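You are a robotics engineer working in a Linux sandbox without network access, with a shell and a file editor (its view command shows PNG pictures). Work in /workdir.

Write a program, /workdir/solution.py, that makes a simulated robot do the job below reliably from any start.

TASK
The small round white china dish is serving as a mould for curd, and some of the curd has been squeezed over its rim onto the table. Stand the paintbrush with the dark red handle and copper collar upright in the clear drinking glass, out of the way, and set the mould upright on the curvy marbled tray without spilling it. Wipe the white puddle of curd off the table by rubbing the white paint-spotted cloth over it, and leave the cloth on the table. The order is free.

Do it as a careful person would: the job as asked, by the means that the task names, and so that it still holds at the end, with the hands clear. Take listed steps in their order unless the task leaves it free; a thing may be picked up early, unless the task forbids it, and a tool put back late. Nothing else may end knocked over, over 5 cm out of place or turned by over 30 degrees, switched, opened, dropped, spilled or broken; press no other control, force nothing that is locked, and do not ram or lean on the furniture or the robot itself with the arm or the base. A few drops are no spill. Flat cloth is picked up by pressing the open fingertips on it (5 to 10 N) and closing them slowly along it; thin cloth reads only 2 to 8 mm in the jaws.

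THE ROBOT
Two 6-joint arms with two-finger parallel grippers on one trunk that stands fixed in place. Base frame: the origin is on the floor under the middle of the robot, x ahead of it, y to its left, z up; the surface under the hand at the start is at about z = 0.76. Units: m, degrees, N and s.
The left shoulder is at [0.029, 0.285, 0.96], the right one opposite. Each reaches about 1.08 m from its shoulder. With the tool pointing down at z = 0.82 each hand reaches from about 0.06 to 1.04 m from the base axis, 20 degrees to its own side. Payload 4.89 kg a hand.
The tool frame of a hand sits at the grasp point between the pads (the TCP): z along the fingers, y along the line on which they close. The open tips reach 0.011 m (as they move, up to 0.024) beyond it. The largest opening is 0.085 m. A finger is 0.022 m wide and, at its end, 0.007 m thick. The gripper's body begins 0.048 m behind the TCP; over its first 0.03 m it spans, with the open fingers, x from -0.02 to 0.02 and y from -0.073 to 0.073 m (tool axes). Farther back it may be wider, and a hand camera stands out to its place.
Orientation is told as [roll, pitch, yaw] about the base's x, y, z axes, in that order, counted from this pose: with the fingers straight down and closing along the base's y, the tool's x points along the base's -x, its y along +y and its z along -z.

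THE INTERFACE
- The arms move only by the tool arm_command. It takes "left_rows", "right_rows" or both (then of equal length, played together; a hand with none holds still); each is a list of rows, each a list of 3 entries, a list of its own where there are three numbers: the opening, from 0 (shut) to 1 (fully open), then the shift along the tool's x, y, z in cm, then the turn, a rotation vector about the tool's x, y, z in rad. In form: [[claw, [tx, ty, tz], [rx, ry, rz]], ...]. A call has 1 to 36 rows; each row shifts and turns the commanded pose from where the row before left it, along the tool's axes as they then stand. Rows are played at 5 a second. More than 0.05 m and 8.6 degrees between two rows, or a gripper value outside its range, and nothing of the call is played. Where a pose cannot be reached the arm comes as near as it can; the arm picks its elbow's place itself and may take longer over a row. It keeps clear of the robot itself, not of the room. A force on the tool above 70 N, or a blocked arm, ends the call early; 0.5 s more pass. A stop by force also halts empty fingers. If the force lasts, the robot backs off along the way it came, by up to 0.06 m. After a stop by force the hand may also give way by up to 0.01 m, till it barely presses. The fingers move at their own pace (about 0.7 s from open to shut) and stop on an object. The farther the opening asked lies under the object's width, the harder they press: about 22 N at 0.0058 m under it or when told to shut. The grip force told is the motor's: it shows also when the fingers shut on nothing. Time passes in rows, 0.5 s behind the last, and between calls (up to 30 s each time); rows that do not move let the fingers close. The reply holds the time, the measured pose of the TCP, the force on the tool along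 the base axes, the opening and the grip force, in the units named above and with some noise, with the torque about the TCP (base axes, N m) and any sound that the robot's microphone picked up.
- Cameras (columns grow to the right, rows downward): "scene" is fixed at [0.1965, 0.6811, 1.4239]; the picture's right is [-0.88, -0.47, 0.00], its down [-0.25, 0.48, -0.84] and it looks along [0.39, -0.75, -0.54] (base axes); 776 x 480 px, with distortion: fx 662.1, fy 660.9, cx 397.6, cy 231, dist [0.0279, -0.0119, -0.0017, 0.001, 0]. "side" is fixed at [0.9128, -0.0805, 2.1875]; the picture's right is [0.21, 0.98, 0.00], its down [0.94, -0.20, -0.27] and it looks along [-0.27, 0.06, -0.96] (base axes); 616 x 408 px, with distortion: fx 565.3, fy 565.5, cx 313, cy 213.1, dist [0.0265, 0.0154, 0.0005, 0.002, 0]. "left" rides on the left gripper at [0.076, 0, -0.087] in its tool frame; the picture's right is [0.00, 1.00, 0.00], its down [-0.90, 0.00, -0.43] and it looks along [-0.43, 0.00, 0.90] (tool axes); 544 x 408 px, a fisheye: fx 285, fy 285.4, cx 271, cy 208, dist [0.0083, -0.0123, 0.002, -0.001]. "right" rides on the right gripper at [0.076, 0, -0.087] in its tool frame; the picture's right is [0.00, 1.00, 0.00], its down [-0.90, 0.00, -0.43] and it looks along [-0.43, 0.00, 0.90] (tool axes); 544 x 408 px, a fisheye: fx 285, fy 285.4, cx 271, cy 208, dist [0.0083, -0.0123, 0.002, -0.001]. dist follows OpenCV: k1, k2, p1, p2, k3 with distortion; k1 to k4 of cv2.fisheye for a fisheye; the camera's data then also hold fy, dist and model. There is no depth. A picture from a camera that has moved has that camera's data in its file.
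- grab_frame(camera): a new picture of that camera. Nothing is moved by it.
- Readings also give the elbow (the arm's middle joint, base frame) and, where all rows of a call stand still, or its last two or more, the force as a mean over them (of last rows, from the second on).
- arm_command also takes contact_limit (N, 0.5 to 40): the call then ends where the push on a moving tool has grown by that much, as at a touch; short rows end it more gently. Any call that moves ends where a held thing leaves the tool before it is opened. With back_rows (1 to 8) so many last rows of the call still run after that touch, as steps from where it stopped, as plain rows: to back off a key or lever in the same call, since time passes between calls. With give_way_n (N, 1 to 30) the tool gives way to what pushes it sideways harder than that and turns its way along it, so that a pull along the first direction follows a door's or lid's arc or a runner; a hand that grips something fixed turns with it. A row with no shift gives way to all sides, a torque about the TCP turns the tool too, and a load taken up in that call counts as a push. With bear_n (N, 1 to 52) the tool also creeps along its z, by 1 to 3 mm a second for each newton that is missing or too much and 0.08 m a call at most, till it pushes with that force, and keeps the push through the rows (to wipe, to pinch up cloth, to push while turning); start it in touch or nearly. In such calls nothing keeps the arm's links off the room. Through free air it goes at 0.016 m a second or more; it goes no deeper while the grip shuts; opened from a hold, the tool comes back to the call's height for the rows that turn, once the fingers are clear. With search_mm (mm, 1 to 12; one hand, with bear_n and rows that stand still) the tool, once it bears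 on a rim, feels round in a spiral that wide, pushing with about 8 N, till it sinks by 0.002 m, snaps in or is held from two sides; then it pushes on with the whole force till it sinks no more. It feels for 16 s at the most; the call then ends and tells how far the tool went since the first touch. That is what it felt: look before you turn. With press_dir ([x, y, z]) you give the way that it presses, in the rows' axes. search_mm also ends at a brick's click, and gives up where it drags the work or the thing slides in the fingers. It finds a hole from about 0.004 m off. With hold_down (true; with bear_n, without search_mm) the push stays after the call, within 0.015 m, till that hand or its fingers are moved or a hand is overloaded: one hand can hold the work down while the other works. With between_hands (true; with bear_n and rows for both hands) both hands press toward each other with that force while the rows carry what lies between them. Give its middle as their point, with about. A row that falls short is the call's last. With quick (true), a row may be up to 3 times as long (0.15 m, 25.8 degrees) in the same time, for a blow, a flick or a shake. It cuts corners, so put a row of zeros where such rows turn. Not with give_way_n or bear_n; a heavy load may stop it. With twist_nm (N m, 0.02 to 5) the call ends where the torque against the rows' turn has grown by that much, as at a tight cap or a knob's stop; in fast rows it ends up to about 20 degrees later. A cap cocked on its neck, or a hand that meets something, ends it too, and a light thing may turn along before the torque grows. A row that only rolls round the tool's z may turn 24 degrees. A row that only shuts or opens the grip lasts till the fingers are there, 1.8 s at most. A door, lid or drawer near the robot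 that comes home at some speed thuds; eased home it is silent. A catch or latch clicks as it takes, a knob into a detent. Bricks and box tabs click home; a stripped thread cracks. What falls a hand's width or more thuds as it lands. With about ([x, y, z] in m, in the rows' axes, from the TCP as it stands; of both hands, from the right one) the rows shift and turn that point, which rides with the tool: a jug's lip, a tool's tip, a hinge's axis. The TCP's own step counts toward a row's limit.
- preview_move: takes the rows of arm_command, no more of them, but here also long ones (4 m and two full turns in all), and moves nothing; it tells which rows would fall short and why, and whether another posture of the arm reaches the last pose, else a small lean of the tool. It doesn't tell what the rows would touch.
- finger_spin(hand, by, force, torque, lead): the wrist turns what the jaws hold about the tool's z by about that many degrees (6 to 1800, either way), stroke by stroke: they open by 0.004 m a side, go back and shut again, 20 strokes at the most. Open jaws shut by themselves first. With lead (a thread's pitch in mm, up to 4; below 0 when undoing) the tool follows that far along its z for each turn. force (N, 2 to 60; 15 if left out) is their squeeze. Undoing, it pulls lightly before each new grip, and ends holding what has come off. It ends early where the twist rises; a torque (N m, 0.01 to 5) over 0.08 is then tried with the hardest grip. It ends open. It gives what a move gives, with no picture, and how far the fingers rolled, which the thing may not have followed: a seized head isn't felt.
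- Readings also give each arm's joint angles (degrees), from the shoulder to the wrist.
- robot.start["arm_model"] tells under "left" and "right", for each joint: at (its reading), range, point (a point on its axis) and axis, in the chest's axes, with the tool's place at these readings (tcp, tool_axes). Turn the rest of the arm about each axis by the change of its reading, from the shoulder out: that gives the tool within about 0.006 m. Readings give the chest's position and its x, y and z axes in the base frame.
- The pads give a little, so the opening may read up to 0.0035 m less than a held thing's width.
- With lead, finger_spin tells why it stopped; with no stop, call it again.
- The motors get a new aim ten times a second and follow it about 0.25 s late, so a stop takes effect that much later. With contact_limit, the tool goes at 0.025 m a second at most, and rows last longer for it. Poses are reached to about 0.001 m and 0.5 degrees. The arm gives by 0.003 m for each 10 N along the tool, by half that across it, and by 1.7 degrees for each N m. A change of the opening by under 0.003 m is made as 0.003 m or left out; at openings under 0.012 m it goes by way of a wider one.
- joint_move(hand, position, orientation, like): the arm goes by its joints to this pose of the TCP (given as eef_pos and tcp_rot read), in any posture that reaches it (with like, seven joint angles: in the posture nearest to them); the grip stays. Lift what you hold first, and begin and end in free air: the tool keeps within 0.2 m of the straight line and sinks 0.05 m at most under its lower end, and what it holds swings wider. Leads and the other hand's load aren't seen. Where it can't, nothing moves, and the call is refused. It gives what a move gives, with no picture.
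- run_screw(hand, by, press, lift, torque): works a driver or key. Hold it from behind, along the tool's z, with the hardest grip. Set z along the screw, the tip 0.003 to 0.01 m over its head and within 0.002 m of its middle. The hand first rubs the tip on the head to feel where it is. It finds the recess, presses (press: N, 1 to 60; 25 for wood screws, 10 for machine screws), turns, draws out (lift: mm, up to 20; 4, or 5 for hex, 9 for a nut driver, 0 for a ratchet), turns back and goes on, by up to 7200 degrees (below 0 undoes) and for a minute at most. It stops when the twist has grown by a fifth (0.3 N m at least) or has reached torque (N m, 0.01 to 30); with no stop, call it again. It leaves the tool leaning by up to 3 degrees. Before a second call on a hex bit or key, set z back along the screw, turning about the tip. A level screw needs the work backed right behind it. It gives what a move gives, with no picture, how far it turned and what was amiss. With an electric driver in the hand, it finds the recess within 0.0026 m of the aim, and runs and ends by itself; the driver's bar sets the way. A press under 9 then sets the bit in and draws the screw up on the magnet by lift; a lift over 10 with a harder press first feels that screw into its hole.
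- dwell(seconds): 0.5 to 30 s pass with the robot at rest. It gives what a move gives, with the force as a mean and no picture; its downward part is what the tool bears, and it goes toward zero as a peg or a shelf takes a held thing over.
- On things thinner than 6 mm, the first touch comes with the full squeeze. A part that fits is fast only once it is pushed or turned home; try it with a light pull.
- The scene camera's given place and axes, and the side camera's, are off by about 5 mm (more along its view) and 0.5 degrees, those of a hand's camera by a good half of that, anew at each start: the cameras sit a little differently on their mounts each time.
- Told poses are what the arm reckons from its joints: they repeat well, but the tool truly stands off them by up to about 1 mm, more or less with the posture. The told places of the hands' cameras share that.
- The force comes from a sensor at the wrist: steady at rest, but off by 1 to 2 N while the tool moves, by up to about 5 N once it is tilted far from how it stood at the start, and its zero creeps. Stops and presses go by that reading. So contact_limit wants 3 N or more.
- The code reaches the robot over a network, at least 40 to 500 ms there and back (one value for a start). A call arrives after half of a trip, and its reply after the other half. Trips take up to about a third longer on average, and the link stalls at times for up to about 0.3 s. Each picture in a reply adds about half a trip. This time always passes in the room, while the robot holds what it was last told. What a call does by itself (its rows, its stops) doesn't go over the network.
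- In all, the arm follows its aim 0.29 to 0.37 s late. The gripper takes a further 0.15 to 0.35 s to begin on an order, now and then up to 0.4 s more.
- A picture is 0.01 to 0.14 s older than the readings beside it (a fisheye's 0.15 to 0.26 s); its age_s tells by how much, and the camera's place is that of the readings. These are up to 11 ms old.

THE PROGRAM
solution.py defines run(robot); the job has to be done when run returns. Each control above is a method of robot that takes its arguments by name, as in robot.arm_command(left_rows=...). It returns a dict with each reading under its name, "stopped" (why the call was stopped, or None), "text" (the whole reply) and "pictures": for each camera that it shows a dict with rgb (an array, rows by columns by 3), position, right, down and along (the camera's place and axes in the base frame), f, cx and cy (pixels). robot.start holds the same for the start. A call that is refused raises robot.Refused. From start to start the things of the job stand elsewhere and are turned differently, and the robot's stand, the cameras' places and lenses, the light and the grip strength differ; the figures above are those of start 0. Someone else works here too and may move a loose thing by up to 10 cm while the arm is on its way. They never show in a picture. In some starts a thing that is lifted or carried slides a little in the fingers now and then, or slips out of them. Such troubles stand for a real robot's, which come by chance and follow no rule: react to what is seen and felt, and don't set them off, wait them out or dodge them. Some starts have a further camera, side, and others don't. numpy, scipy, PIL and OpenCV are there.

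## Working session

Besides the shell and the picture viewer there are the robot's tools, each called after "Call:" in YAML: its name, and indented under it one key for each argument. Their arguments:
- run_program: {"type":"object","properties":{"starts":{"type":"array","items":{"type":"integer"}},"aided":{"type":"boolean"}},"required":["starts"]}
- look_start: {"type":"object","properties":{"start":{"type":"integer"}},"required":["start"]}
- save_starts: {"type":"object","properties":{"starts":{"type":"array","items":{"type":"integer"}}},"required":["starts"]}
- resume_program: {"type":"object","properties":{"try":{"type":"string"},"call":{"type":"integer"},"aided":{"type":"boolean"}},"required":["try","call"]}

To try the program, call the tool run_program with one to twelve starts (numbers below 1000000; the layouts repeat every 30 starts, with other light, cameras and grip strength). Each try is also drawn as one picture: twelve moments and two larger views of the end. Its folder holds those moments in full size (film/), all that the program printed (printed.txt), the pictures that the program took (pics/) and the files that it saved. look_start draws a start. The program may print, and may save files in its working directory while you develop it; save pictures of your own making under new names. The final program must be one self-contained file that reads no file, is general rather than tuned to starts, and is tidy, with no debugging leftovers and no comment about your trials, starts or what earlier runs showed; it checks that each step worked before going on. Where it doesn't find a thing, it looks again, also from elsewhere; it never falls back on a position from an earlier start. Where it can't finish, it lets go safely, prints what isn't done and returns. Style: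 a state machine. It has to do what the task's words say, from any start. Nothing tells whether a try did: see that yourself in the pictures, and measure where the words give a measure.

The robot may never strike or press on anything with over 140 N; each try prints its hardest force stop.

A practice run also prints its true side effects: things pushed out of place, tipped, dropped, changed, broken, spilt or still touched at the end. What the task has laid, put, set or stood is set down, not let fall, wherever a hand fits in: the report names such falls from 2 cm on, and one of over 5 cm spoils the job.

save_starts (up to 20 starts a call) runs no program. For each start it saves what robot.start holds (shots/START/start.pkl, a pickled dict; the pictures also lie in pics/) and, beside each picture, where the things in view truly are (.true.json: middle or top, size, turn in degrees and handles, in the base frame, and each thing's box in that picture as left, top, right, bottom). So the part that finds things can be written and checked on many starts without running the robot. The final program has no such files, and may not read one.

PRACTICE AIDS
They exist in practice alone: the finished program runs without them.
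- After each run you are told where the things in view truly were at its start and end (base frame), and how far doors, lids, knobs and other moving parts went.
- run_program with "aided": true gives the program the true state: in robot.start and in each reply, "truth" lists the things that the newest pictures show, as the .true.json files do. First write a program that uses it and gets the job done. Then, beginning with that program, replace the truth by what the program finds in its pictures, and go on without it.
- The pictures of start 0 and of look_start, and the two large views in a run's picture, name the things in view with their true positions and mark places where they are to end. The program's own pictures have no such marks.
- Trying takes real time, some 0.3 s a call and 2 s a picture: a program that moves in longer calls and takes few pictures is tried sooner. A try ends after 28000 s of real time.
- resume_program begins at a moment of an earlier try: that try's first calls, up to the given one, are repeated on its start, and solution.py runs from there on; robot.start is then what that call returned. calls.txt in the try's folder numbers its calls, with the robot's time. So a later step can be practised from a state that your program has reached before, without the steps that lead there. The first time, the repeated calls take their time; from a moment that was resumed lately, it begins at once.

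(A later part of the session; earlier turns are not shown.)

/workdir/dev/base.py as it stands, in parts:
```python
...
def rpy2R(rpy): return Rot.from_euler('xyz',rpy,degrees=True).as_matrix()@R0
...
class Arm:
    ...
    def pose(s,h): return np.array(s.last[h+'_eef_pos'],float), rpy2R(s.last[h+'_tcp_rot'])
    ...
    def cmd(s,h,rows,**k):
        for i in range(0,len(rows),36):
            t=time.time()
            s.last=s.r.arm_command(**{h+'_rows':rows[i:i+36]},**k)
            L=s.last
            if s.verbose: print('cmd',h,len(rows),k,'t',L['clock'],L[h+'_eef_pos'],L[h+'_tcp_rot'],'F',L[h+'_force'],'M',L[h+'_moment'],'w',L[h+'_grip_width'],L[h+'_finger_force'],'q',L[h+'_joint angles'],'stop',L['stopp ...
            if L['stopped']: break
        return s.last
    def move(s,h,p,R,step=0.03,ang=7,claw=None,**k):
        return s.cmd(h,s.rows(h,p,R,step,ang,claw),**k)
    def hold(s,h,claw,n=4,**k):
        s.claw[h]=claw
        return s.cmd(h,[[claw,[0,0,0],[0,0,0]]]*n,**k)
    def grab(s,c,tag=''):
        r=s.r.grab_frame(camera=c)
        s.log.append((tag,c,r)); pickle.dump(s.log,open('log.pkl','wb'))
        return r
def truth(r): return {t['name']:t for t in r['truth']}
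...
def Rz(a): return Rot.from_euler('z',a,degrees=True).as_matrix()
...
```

Call:
run_program:
  starts: [28]
  aided: true

```text
start 28: the program ran to its end; ended at 313 s after 175 calls; force stops 0; side effects: none; picture: runs/007_start28/film.png
truly, at the start (base frame, m): dark red round brush middle [0.746, 0.162, 0.782], turned -2.0 degrees; water glass middle [0.736, -0.1, 0.806], turned 89.0 degrees; china mixing dish middle [0.391, -0.338, 0.773], turned -154.0 degrees; marbled tray middle [0.801, 0.166, 0.77], turned -90.0 degrees; blotting cloth middle [0.588, -0.037, 0.763], its own corners [[0.496, 0.042, 0.763], [0.508, -0.125, 0.763], [0.675, -0.114, 0.766], [0.663, 0.052, 0.763]], 100% lying open; white table top [0.725, 0.35, 0.76], turned -90.0 degrees; brush tuft middle [0.832, -0.36, 0.919], turned to 0.0 degrees (shut 0.0, open 75.0); long-haired rigger brush middle [0.826, -0.293, 0.837], turned 95.0 degrees; fat wash brush middle [0.842, -0.309, 0.84], turned -153.0 degrees; lamp black paint pan middle [0.537, 0.262, 0.766], turned -101.0 degrees; fine detail brush middle [0.85, -0.284, 0.837], turned -41.0 degrees; violet paint pan middle [0.575, 0.255, 0.766], turned -101.0 degrees; blue grey paint pan middle [0.544, 0.3, 0.766], turned -101.0 degrees; rose paint pan middle [0.582, 0.293, 0.766], turned -101.0 degrees; burnt sienna paint pan middle [0.551, 0.338, 0.766], turned -101.0 degrees; scarlet paint pan middle [0.59, 0.331, 0.766], turned -101.0 degrees
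truly, at the end (base frame, m): dark red round brush middle [0.76, -0.1, 0.844], turned -59.0 degrees; water glass middle [0.734, -0.1, 0.806], turned 88.0 degrees; china mixing dish middle [0.391, -0.338, 0.773], turned -154.0 degrees; marbled tray middle [0.801, 0.166, 0.77], turned -90.0 degrees; blotting cloth middle [0.588, -0.037, 0.763], its own corners [[0.496, 0.042, 0.763], [0.508, -0.125, 0.763], [0.675, -0.114, 0.766], [0.663, 0.052, 0.763]], 100% lying open; white table top [0.725, 0.35, 0.76], turned -90.0 degrees; long-haired rigger brush middle [0.826, -0.293, 0.837], turned 95.0 degrees; fine detail brush middle [0.85, -0.284, 0.837], turned -41.0 degrees; brush pot middle [0.84, -0.295, 0.812], turned -90.0 degrees; indigo ink cap middle [0.96, -0.17, 0.812], turned -90.0 degrees; fat wash brush middle [0.842, -0.309, 0.84], turned -153.0 degrees; indigo ink bottle middle [0.96, -0.17, 0.787], turned -90.0 degrees; sepia ink cap middle [0.99, -0.09, 0.812], turned -90.0 degrees; pink peony candle middle [0.84, 0.158, 0.793], turned -70.0 degrees; sepia ink bottle middle [0.99, -0.09, 0.787], turned -90.0 degrees; brush tuft middle [0.832, -0.36, 0.919], turned to 0.0 degrees (shut 0.0, open 75.0)
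truly, parts that move: brush tuft turns from 0 (shut) to 75 (open) degrees: 0 at the start, 0 to 0 on the way, 0 at the end; pad cover turns from 0 (shut) to 184 (open) degrees: -0 at the start, -0 to -0 on the way, -0 at the end; palette lid turns from 0 (shut) to 180 (open) degrees: 180 at the start, 180 to 180 on the way, 180 at the end; brush tuft turns from 0 (shut) to 75 (open) degrees: 0.6 at the start, 0.6 to 0.6 on the way, 0.6 at the end; brush tuft turns from 0 (shut) to 75 (open) degrees: 0 at the start, 0 to 0 on the way, 0 at the end; brush tuft turns from 0 (shut) to 75 (open) degrees: 0 at the start, 0 to 0 on the way, 0 at the end; brush tuft turns from 0 (shut) to 75 (open) degrees: -0 at the start, -0 to -0 on the way, -0 at the end; brush tuft turns from 0 (shut) to 75 (open) degrees: -0 at the start, -0 to -0 on the way, -0 at the end
0.024 0.031 0 0.0005 [0.3, (5, 25, -1, 0.772), 6, 6, 6, (6, 24, -1, 0.772)]
0.024 0.031 6 0.0005 [-0.1, (5, 22, 1, 0.772), 24, 24, 24, (38, -31, -2, 0.77)]
0.024 0.031 12 0.0005 [0.7, (6, 21, -1, 0.772), 13, 13, 13, (13, 16, 0, 0.771)]
0.024 0.031 18 0.0005 [0.6, (5, 24, -1, 0.772), 27, 27, 28, (39, -32, 1, 0.77)]
0.021 0.031 0 0.0005 [0.2, (7, 21, 2, 0.772), 8, 8, 8, (8, 21, 1, 0.772)]
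0.021 0.031 12 0.0005 [0.4, (7, 20, 1, 0.772), 36, 36, 36, (38, -30, 5, 0.77)]
0.027 0.031 0 0.0005 [0.9, (3, 26, -2, 0.772), 4, 4, 4, (4, 27, -3, 0.772)]
0.027 0.031 12 0.0005 [0.9, (3, 26, 0, 0.772), 22, 22, 22, (38, -30, 3, 0.77)]
0.024 0.028 0 0.0005 [0.7, (3, 24, 0, 0.772), 13, 13, 13, (38, -32, 1, 0.77)]
0.024 0.028 12 0.0005 [0.2, (4, 22, 2, 0.772), 9, 9, 9, (9, 21, 0, 0.771)]
0.017 0.031 12 0.0005 [0.7, (10, 16, 2, 0.771), 36, 36, 36, (38, -31, 0, 0.77)]
0.024 0.031 0 0 [0.9, (5, 24, 1, 0.772), 6, 6, 9, (37, -76, -13, 0.77)]
lost
```

```bash
cd /workdir; cat dev/base.py > solution.py; cat >> solution.py <<'E'
B='dark red round brush'; G='water glass'; D='china mixing dish'; C='blotting cloth'; TR='marbled tray'
Z=np.array([0,0,1.])
def brush(r):
    t=truth(r)[B]; c=np.array(t['centre']); tl=np.radians(t['tilt'])
    a=c-np.array(truth(r)[G]['centre']); a[2]=0; a/=np.linalg.norm(a)
    return c,a*np.sin(tl)+Z*np.cos(tl)
def align(a,b):
    v=np.cross(a,b); n=np.linalg.norm(v)
    return Rot.from_rotvec(v/n*np.arctan2(n,a@b)).as_matrix() if n>1e-9 else np.eye(3)
def run(robot):
    A=Arm(robot); T=truth(robot.start); h='left'
    g=np.array(T[G]['centre']); b=np.array(T[B]['centre'])
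    u=np.array([np.sin(np.radians(2)),np.cos(np.radians(2)),0])
    R=rpy2R([0,45,88]); s=0.03
    tcp=b+u*s-R[:,2]*0.014
    A.move(h,tcp+[0,0,0.12],R,claw=0.4)
    A.move(h,tcp+[0,0,0.02],R)
    A.move(h,tcp,R,step=0.005,contact_limit=5)
    A.hold(h,0.0,1); p,R=A.pose(h)
    ut=R.T@u; ft=R.T@(b-u*0.0885-p)
    A.move(h,tcp+[0,0,0.03],R,step=0.01)
    A.move(h,tcp+[-0.05,0,0.20],R)
    az0=np.degrees(np.arctan2(g[1]-0.29,g[0]-0.06))
    A.move(h,[g[0],g[1],1.0],rpy2R([0,-45,az0]))
    A.move(h,[g[0],g[1],0.92],rpy2R([0,-45,az0])); A.grab(h)
    trials=[]
    for daz in (0,7,14,21):
        trials+=[(1,0.025,0.031,daz,0.0005,0.145),(-1,0.025,0.031,daz,0.002,0.145),(-1,0.025,0.031,daz,0.0,0.44),(1,0.025,0.031,daz,0.002,0.44),(1,0.025,0.031,daz,0.0,0.145)]
    for k,(sg,rf,rim,daz,back,op) in enumerate(trials):
        az=az0+daz
        a=sg*Rz(az)[:,0]
        Rs=rpy2R([0,-45,az])
        lean=np.arctan((rim-rf)/0.08)
        ax=a*np.sin(lean)+Z*np.cos(lean)
        R2=align(Rs@ut,ax)@Rs
        end=np.array([g[0],g[1],0.772])+a*rf-R2@ft
        p,R=A.pose(h); f0=p+R@ft
        Rm=R@Rot.from_rotvec(Rot.from_matrix(R.T@R2).as_rotvec()/2).as_matrix()
        A.move(h,np.array([g[0],g[1],0.80])-(Rm@ft+(Rm@ut)*0.03*np.array([1,1,0])),Rm,step=0.01,ang=4)
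        A.move(h,end+[0,0,0.015]-a*0.012,R2,step=0.01,ang=4)
        A.move(h,end+[0,0,0.005],R2,step=0.004)
        r=A.move(h,end-[0,0,0.006],R2,step=0.001,contact_limit=3)
        z1=r['left_eef_pos'][2]
        if back: r=A.cmd(h,[[0,(R2.T@Z*back*100).tolist(),[0,0,0]]]+[[0,[0,0,0],[0,0,0]]]*2)
        def st(r):
            t=truth(r)[B]; c,u=brush(r); f=c-u*0.0885-np.array(truth(r)[G]['centre'])
            return (t['tilt'],round(float(f@a)*1000),round(float(f@np.cross(Z,a))*1000))
        log=[st(r)]
        r=A.cmd(h,[[op,[0,0,0.001],[0,0,0]]]); log.append(st(r)[0])
        for i in range(5): log.append(st(robot.preview_move(left_rows=[[0.5,[0,0,0.1],[0,0,0]]]))[0])
        log.append(('w',st(A.hold(h,0.44,1))[0]))
        p,_=A.pose(h)
        A.move(h,p-R2[:,2]*0.06,R2,step=0.015); robot.dwell(seconds=3)
        r=A.grab(h); log.append(st(r))
        print(sg,daz,back,op,str(log).replace(' ',''))
        c,u=brush(r); g=np.array(truth(r)[G]['centre'])
        Rg=align(Z,u)@Rs
        if Rg[2,2]>-0.35: Rg=align(Rs@np.array([-np.cos(1.1),0,-np.sin(1.1)]),u)@Rs
        tcp=c+u*(s+(0.015 if u[2]<0.9 else 0))-Rg[:,2]*0.012
        if u[2]<0.9:
            p,R=A.pose(h); A.move(h,p+[0,0,0.06],R); A.move(h,tcp-Rg[:,2]*0.08+[0,0,0.04],Rg,claw=0.5)
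        A.move(h,tcp-Rg[:,2]*0.06,Rg,claw=0.5)
        A.move(h,tcp,Rg,step=0.01,contact_limit=4)
        r=A.hold(h,0,1)
        if r['left_grip_width']<0.003: print('lost'); return
        p,R=A.pose(h); ut=R.T@u; ft=R.T@(c-u*0.0885-p); ut[1]=0; ft[1]=0
        A.move(h,tcp+u*0.02,Rg,step=0.004)
        A.log=[]
E
```

```text
(no output)
```

Call:
run_program:
  starts: [28]
  aided: true

```text
start 28: the program ran to its end; ended at 561 s after 407 calls; force stops 0; side effects: brush red is still touched; picture: runs/008_start28/film.png
truly, at the start (base frame, m): dark red round brush middle [0.746, 0.162, 0.782], turned -2.0 degrees; water glass middle [0.736, -0.1, 0.806], turned 89.0 degrees; china mixing dish middle [0.391, -0.338, 0.773], turned -154.0 degrees; marbled tray middle [0.801, 0.166, 0.77], turned -90.0 degrees; blotting cloth middle [0.588, -0.037, 0.763], its own corners [[0.496, 0.042, 0.763], [0.508, -0.125, 0.763], [0.675, -0.114, 0.766], [0.663, 0.052, 0.763]], 100% lying open; white table top [0.725, 0.35, 0.76], turned -90.0 degrees; brush tuft middle [0.832, -0.36, 0.919], turned to 0.0 degrees (shut 0.0, open 75.0); long-haired rigger brush middle [0.826, -0.293, 0.837], turned 95.0 degrees; fat wash brush middle [0.842, -0.309, 0.84], turned -153.0 degrees; lamp black paint pan middle [0.537, 0.262, 0.766], turned -101.0 degrees; fine detail brush middle [0.85, -0.284, 0.837], turned -41.0 degrees; violet paint pan middle [0.575, 0.255, 0.766], turned -101.0 degrees; blue grey paint pan middle [0.544, 0.3, 0.766], turned -101.0 degrees; rose paint pan middle [0.582, 0.293, 0.766], turned -101.0 degrees; burnt sienna paint pan middle [0.551, 0.338, 0.766], turned -101.0 degrees; scarlet paint pan middle [0.59, 0.331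, 0.766], turned -101.0 degrees
truly, at the end (base frame, m): dark red round brush middle [0.773, -0.109, 0.858], turned -119.0 degrees; water glass middle [0.737, -0.101, 0.806], turned 89.0 degrees; china mixing dish middle [0.391, -0.338, 0.773], turned -154.0 degrees; marbled tray middle [0.801, 0.166, 0.77], turned -90.0 degrees; blotting cloth middle [0.588, -0.037, 0.763], its own corners [[0.496, 0.042, 0.763], [0.508, -0.125, 0.763], [0.675, -0.114, 0.766], [0.663, 0.052, 0.763]], 100% lying open; white table top [0.725, 0.35, 0.76], turned -90.0 degrees; brush tuft middle [0.83, -0.119, 0.933], turned to -0.1 degrees (shut 0.0, open 75.0); brush tuft middle [0.779, -0.267, 0.915], turned to 0.6 degrees (shut 0.0, open 75.0); fine detail brush middle [0.85, -0.284, 0.837], turned -41.0 degrees; long-haired rigger brush middle [0.826, -0.293, 0.837], turned 95.0 degrees; indigo ink cap middle [0.96, -0.17, 0.812], turned -90.0 degrees; indigo ink bottle middle [0.96, -0.17, 0.787], turned -90.0 degrees; brush pot middle [0.84, -0.295, 0.812], turned -90.0 degrees; fat wash brush middle [0.842, -0.309, 0.84], turned -153.0 degrees; sepia ink cap middle [0.99, -0.09, 0.812], turned -90.0 degrees; sepia ink bottle middle [0.99, -0.09, 0.787], turned -90.0 degrees
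truly, parts that move: brush tuft turns from 0 (shut) to 75 (open) degrees: 0 at the start, 0 to 0 on the way, 0 at the end; pad cover turns from 0 (shut) to 184 (open) degrees: -0 at the start, -0 to -0 on the way, -0 at the end; palette lid turns from 0 (shut) to 180 (open) degrees: 180 at the start, 180 to 180 on the way, 180 at the end; brush tuft turns from 0 (shut) to 75 (open) degrees: 0.6 at the start, 0.6 to 0.6 on the way, 0.6 at the end; brush tuft turns from 0 (shut) to 75 (open) degrees: 0 at the start, 0 to 0 on the way, 0 at the end; brush tuft turns from 0 (shut) to 75 (open) degrees: 0 at the start, 0 to 0 on the way, 0 at the end; brush tuft turns from 0 (shut) to 75 (open) degrees: 0 at the start, 0 to 0 on the way, 0 at the end; brush tuft turns from 0 (shut) to 75 (open) degrees: 0 at the start, 0 to 0 on the way, 0 at the end
1 0 0.0005 0.145 [(4,25,0),38,38,38,38,38,38,('w',38),(38,-30,1)]
-1 0 0.002 0.145 [(4,26,0),4,4,4,4,4,4,('w',4),(4,27,-1)]
-1 0 0.0 0.44 [(5,24,0),31,31,31,31,31,31,('w',31),(38,-31,2)]
1 0 0.002 0.44 [(4,25,0),38,38,38,38,38,38,('w',38),(38,-30,0)]
1 0 0.0 0.145 [(5,25,0),29,39,39,39,39,39,('w',39),(39,-31,-6)]
1 7 0.0005 0.145 [(4,25,0),5,5,5,5,5,5,('w',5),(5,26,0)]
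-1 7 0.002 0.145 [(4,25,0),26,26,26,26,26,26,('w',26),(38,-30,-2)]
-1 7 0.0 0.44 [(5,23,1),38,38,38,38,38,38,('w',38),(38,-31,0)]
1 7 0.002 0.44 [(5,24,0),39,39,39,39,39,39,('w',39),(39,-31,-5)]
1 7 0.0 0.145 [(4,24,0),9,9,9,9,9,9,('w',9),(9,20,1)]
1 14 0.0005 0.145 [(4,24,-1),39,39,39,39,39,39,('w',39),(39,-32,-2)]
-1 14 0.002 0.145 [(4,25,0),38,38,38,38,38,38,('w',38),(38,-29,0)]
-1 14 0.0 0.44 [(5,24,0),38,38,38,38,38,38,('w',38),(38,-29,0)]
1 14 0.002 0.44 [(5,25,0),6,6,6,6,6,6,('w',6),(6,24,0)]
1 14 0.0 0.145 [(4,26,0),5,5,5,5,5,5,('w',5),(5,26,2)]
1 21 0.0005 0.145 [(4,26,0),5,5,5,5,5,5,('w',5),(5,27,0)]
-1 21 0.002 0.145 [(4,27,0),5,5,5,5,5,5,('w',6),(6,25,-3)]
-1 21 0.0 0.44 [(4,25,0),24,24,24,24,24,24,('w',24),(39,-32,2)]
1 21 0.002 0.44 [(5,23,0),38,38,38,38,38,38,('w',38),(38,-30,3)]
1 21 0.0 0.145 [(5,25,0),38,38,38,38,38,38,('w',38),(38,-30,1)]
```

```bash
cd /workdir; python3 - <<'E'
s=open('solution.py').read()
s=s.replace("""        trials+=[(1,0.025,0.031,daz,0.0005,0.145),(-1,0.025,0.031,daz,0.002,0.145),(-1,0.025,0.031,daz,0.0,0.44),(1,0.025,0.031,daz,0.002,0.44),(1,0.025,0.031,daz,0.0,0.145)]""",
"""        trials+=[(-1,0.025,0.031,daz,0.0005,x) for x in (-0.0012,-0.0006,-0.0002,0.0002,0.0008)]""")
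s=s.replace("""        r=A.cmd(h,[[op,[0,0,0.001],[0,0,0]]]); log.append(st(r)[0])
        for i in range(5): log.append(st(robot.preview_move(left_rows=[[0.5,[0,0,0.1],[0,0,0]]]))[0])
""","""        w=r['left_grip_width']; log.append(w)
        r=A.hold(h,(w+op)/0.085,4); log+=[r['left_grip_width'],r['left_finger_force'],st(r)[0]]
        log.append(st(A.hold(h,0.16,1))[0])
""")
open('solution.py','w').write(s)
E
```

```text
(no output)
```

Call:
run_program:
  starts: [28]
  aided: true

```text
start 28: the program ran to its end; ended at 601 s after 341 calls; force stops 0; side effects: brush red is still touched; picture: runs/009_start28/film.png
truly, at the start (base frame, m): dark red round brush middle [0.746, 0.162, 0.782], turned -2.0 degrees; water glass middle [0.736, -0.1, 0.806], turned 89.0 degrees; china mixing dish middle [0.391, -0.338, 0.773], turned -154.0 degrees; marbled tray middle [0.801, 0.166, 0.77], turned -90.0 degrees; blotting cloth middle [0.588, -0.037, 0.763], its own corners [[0.496, 0.042, 0.763], [0.508, -0.125, 0.763], [0.675, -0.114, 0.766], [0.663, 0.052, 0.763]], 100% lying open; white table top [0.725, 0.35, 0.76], turned -90.0 degrees; brush tuft middle [0.832, -0.36, 0.919], turned to 0.0 degrees (shut 0.0, open 75.0); long-haired rigger brush middle [0.826, -0.293, 0.837], turned 95.0 degrees; fat wash brush middle [0.842, -0.309, 0.84], turned -153.0 degrees; lamp black paint pan middle [0.537, 0.262, 0.766], turned -101.0 degrees; fine detail brush middle [0.85, -0.284, 0.837], turned -41.0 degrees; violet paint pan middle [0.575, 0.255, 0.766], turned -101.0 degrees; blue grey paint pan middle [0.544, 0.3, 0.766], turned -101.0 degrees; rose paint pan middle [0.582, 0.293, 0.766], turned -101.0 degrees; burnt sienna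 paint pan middle [0.551, 0.338, 0.766], turned -101.0 degrees; scarlet paint pan middle [0.59, 0.331, 0.766], turned -101.0 degrees
truly, at the end (base frame, m): dark red round brush middle [0.694, -0.09, 0.878], turned -116.0 degrees; water glass middle [0.732, -0.098, 0.806], turned 89.0 degrees; china mixing dish middle [0.391, -0.338, 0.773], turned -154.0 degrees; marbled tray middle [0.801, 0.166, 0.77], turned -90.0 degrees; blotting cloth middle [0.588, -0.037, 0.763], its own corners [[0.496, 0.042, 0.763], [0.508, -0.125, 0.763], [0.675, -0.114, 0.766], [0.663, 0.052, 0.763]], 100% lying open; white table top [0.725, 0.35, 0.76], turned -90.0 degrees; brush tuft middle [0.672, -0.085, 0.969], turned to 0.0 degrees (shut 0.0, open 75.0); long-haired rigger brush middle [0.826, -0.293, 0.837], turned 95.0 degrees; fine detail brush middle [0.85, -0.284, 0.837], turned -41.0 degrees; brush pot middle [0.84, -0.295, 0.812], turned -90.0 degrees; fat wash brush middle [0.842, -0.309, 0.84], turned -153.0 degrees; indigo ink cap middle [0.96, -0.17, 0.812], turned -90.0 degrees; brush tuft middle [0.832, -0.36, 0.919], turned to 0.0 degrees (shut 0.0, open 75.0); pink peony candle middle [0.84, 0.158, 0.793], turned -70.0 degrees; indigo ink bottle middle [0.96, -0.17, 0.787], turned -90.0 degrees; sepia ink cap middle [0.99, -0.09, 0.812], turned -90.0 degrees
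truly, parts that move: brush tuft turns from 0 (shut) to 75 (open) degrees: 0 at the start, 0 to 0 on the way, 0 at the end; pad cover turns from 0 (shut) to 184 (open) degrees: -0 at the start, -0 to -0 on the way, -0 at the end; palette lid turns from 0 (shut) to 180 (open) degrees: 180 at the start, 180 to 180 on the way, 180 at the end; brush tuft turns from 0 (shut) to 75 (open) degrees: 0.6 at the start, 0.6 to 0.6 on the way, 0.6 at the end; brush tuft turns from 0 (shut) to 75 (open) degrees: 0 at the start, 0 to 0 on the way, 0 at the end; brush tuft turns from 0 (shut) to 75 (open) degrees: -0 at the start, -0 to -0 on the way, -0 at the end; brush tuft turns from 0 (shut) to 75 (open) degrees: -0 at the start, -0 to -0 on the way, -0 at the end; brush tuft turns from 0 (shut) to 75 (open) degrees: -0 at the start, -0 to -0 on the way, -0 at the end
-1 0 0.0005 -0.0012 [(5,24,1),0.0079,0.0058,0.1,38,38,('w',38),(38,-31,-1)]
-1 0 0.0005 -0.0006 [(5,24,1),0.0079,0.0065,0.2,38,38,('w',38),(38,-31,2)]
-1 0 0.0005 -0.0002 [(4,26,1),0.0079,0.0072,0.0,39,39,('w',39),(39,-31,3)]
-1 0 0.0005 0.0002 [(4,26,1),0.0076,0.0072,0.1,39,39,('w',39),(39,-31,3)]
-1 0 0.0005 0.0008 [(4,23,1),0.0079,0.0094,0.2,9,9,('w',9),(9,20,1)]
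-1 7 0.0005 -0.0012 [(5,24,0),0.0079,0.0076,0.0,25,25,('w',25),(38,-30,-1)]
-1 7 0.0005 -0.0006 [(4,25,1),0.0079,0.0083,0.1,38,38,('w',38),(38,-30,1)]
-1 7 0.0005 -0.0002 [(5,23,1),0.0079,0.0072,0.1,38,38,('w',38),(38,-30,-1)]
-1 7 0.0005 0.0002 [(4,25,0),0.0079,0.0072,0.2,38,38,('w',38),(38,-30,1)]
-1 7 0.0005 0.0008 [(4,25,1),0.0079,0.0094,0.0,6,6,('w',6),(6,24,0)]
-1 14 0.0005 -0.0012 [(4,26,1),0.0079,0.0076,0.0,25,25,('w',25),(38,-30,-1)]
-1 14 0.0005 -0.0006 [(5,23,0),0.0076,0.0068,0.1,38,38,('w',38),(38,-30,-2)]
-1 14 0.0005 -0.0002 [(4,25,0),0.0076,0.0068,0.1,38,38,('w',38),(38,-30,-2)]
-1 14 0.0005 0.0002 [(4,25,0),0.0076,0.0072,0.1,16,16,('w',16),(38,-30,3)]
-1 14 0.0005 0.0008 [(4,25,0),0.0076,0.0086,0.1,6,6,('w',6),(6,25,0)]
-1 21 0.0005 -0.0012 [(4,26,0),0.0076,0.0072,3.3,25,24,('w',24),(39,-31,3)]
-1 21 0.0005 -0.0006 [(4,25,0),0.0076,0.0072,0.0,39,39,('w',39),(39,-31,3)]
-1 21 0.0005 -0.0002 [(5,24,1),0.0076,0.0072,0.0,38,38,('w',38),(38,-30,1)]
-1 21 0.0005 0.0002 [(5,24,0),0.0079,0.0086,0.0,38,38,('w',38),(38,-30,3)]
-1 21 0.0005 0.0008 [(5,24,-1),0.0076,0.0094,0.1,14,14,('w',14),(14,12,-1)]
```

```bash
cd /workdir; python3 - <<'E'
s=open('solution.py').read()
s=s.replace("for x in (-0.0012,-0.0006,-0.0002,0.0002,0.0008)]","for x in (0.0086,0.0090,0.0096,0.0105)*2]").replace("for daz in (0,7,14,21):","for daz in (0,9,18):")
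s=s.replace("r=A.hold(h,(w+op)/0.085,4)","r=A.hold(h,op/0.085,4)")
open('solution.py','w').write(s)
E
```

```text
(no output)
```

Call:
run_program:
  starts: [28]
  aided: true

```text
start 28: the program ran to its end; ended at 678 s after 389 calls; force stops 0; side effects: brush red is still touched; picture: runs/010_start28/film.png
truly, at the start (base frame, m): dark red round brush middle [0.746, 0.162, 0.782], turned -2.0 degrees; water glass middle [0.736, -0.1, 0.806], turned 89.0 degrees; china mixing dish middle [0.391, -0.338, 0.773], turned -154.0 degrees; marbled tray middle [0.801, 0.166, 0.77], turned -90.0 degrees; blotting cloth middle [0.588, -0.037, 0.763], its own corners [[0.496, 0.042, 0.763], [0.508, -0.125, 0.763], [0.675, -0.114, 0.766], [0.663, 0.052, 0.763]], 100% lying open; white table top [0.725, 0.35, 0.76], turned -90.0 degrees; brush tuft middle [0.832, -0.36, 0.919], turned to 0.0 degrees (shut 0.0, open 75.0); long-haired rigger brush middle [0.826, -0.293, 0.837], turned 95.0 degrees; fat wash brush middle [0.842, -0.309, 0.84], turned -153.0 degrees; lamp black paint pan middle [0.537, 0.262, 0.766], turned -101.0 degrees; fine detail brush middle [0.85, -0.284, 0.837], turned -41.0 degrees; violet paint pan middle [0.575, 0.255, 0.766], turned -101.0 degrees; blue grey paint pan middle [0.544, 0.3, 0.766], turned -101.0 degrees; rose paint pan middle [0.582, 0.293, 0.766], turned -101.0 degrees; burnt sienna paint pan middle [0.551, 0.338, 0.766], turned -101.0 degrees; scarlet paint pan middle [0.59, 0.331, 0.766], turned -101.0 degrees
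truly, at the end (base frame, m): dark red round brush middle [0.698, -0.09, 0.88], turned -89.0 degrees; water glass middle [0.734, -0.099, 0.806], turned 89.0 degrees; china mixing dish middle [0.391, -0.338, 0.773], turned -154.0 degrees; marbled tray middle [0.801, 0.166, 0.77], turned -90.0 degrees; blotting cloth middle [0.588, -0.037, 0.763], its own corners [[0.496, 0.042, 0.763], [0.508, -0.125, 0.763], [0.675, -0.114, 0.766], [0.663, 0.052, 0.763]], 100% lying open; white table top [0.725, 0.35, 0.76], turned -90.0 degrees; brush tuft middle [0.685, -0.087, 0.973], turned to -0.0 degrees (shut 0.0, open 75.0); long-haired rigger brush middle [0.826, -0.293, 0.837], turned 95.0 degrees; fine detail brush middle [0.85, -0.284, 0.837], turned -41.0 degrees; brush pot middle [0.84, -0.295, 0.812], turned -90.0 degrees; fat wash brush middle [0.842, -0.309, 0.84], turned -153.0 degrees; indigo ink cap middle [0.96, -0.17, 0.812], turned -90.0 degrees; brush tuft middle [0.833, -0.36, 0.919], turned to 0.0 degrees (shut 0.0, open 75.0); pink peony candle middle [0.84, 0.158, 0.793], turned -70.0 degrees; indigo ink bottle middle [0.96, -0.17, 0.787], turned -90.0 degrees; sepia ink cap middle [0.99, -0.09, 0.812], turned -90.0 degrees
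truly, parts that move: brush tuft turns from 0 (shut) to 75 (open) degrees: 0 at the start, 0 to 0 on the way, 0 at the end; pad cover turns from 0 (shut) to 184 (open) degrees: -0 at the start, -0 to -0 on the way, -0 at the end; palette lid turns from 0 (shut) to 180 (open) degrees: 180 at the start, 180 to 180 on the way, 180 at the end; brush tuft turns from 0 (shut) to 75 (open) degrees: 0.6 at the start, 0.6 to 0.6 on the way, 0.6 at the end; brush tuft turns from 0 (shut) to 75 (open) degrees: 0 at the start, 0 to 0 on the way, 0 at the end; brush tuft turns from 0 (shut) to 75 (open) degrees: -0 at the start, -0 to -0 on the way, -0 at the end; brush tuft turns from 0 (shut) to 75 (open) degrees: -0 at the start, -0 to -0 on the way, -0 at the end; brush tuft turns from 0 (shut) to 75 (open) degrees: -0 at the start, -0 to -0 on the way, -0 at the end
-1 0 0.0005 0.0086 [(5,25,0),0.0076,0.0097,0.0,6,6,('w',6),(6,24,0)]
-1 0 0.0005 0.009 [(4,26,0),0.0076,0.0094,0.2,5,5,('w',5),(5,26,0)]
-1 0 0.0005 0.0096 [(4,25,0),0.0076,0.0094,0.1,24,24,('w',24),(38,-30,1)]
-1 0 0.0005 0.0105 [(5,24,0),0.0079,0.0104,0.1,38,38,('w',38),(38,-30,0)]
-1 0 0.0005 0.0086 [(4,26,0),0.0076,0.0086,0.0,5,5,('w',5),(5,26,0)]
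-1 0 0.0005 0.009 [(5,23,-1),0.0076,0.0094,0.2,7,7,('w',7),(7,23,0)]
-1 0 0.0005 0.0096 [(4,27,1),0.0076,0.0097,0.1,5,5,('w',5),(5,25,0)]
-1 0 0.0005 0.0105 [(4,26,0),0.0076,0.0108,0.1,5,5,('w',5),(5,26,0)]
-1 9 0.0005 0.0086 [(4,25,0),0.0076,0.0076,0.0,26,26,('w',26),(38,-30,-1)]
-1 9 0.0005 0.009 [(4,25,1),0.0079,0.0094,0.2,6,6,('w',6),(6,25,1)]
-1 9 0.0005 0.0096 [(5,25,0),0.0079,0.0094,0.0,5,5,('w',5),(5,26,-1)]
-1 9 0.0005 0.0105 [(5,23,0),0.0079,0.0108,0.0,26,26,('w',26),(38,-30,-1)]
-1 9 0.0005 0.0086 [(5,24,0),0.0076,0.0086,0.1,38,38,('w',38),(38,-30,-4)]
-1 9 0.0005 0.009 [(5,24,0),0.0076,0.0086,0.2,7,7,('w',7),(7,23,0)]
-1 9 0.0005 0.0096 [(4,25,0),0.0076,0.0097,0.0,6,6,('w',6),(6,24,0)]
-1 9 0.0005 0.0105 [(4,27,0),0.0076,0.0108,0.1,5,5,('w',5),(5,26,0)]
-1 18 0.0005 0.0086 [(4,27,0),0.0076,0.0076,0.2,24,24,('w',24),(39,-31,1)]
-1 18 0.0005 0.009 [(4,26,0),0.0076,0.0086,0.1,7,7,('w',7),(7,24,-1)]
-1 18 0.0005 0.0096 [(4,25,0),0.0076,0.0097,0.0,23,24,('w',24),(39,-31,0)]
-1 18 0.0005 0.0105 [(4,24,0),0.0079,0.0104,0.0,9,21,('w',21),(38,-30,0)]
-1 18 0.0005 0.0086 [(5,23,0),0.0076,0.0086,0.0,11,11,('w',11),(11,17,0)]
-1 18 0.0005 0.009 [(4,25,0),0.0076,0.0094,0.1,24,24,('w',24),(39,-32,0)]
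-1 18 0.0005 0.0096 [(4,26,0),0.0079,0.0094,0.1,15,15,('w',15),(39,-32,0)]
-1 18 0.0005 0.0105 [(4,25,0),0.0076,0.0104,0.1,8,8,('w',8),(8,22,-1)]
```

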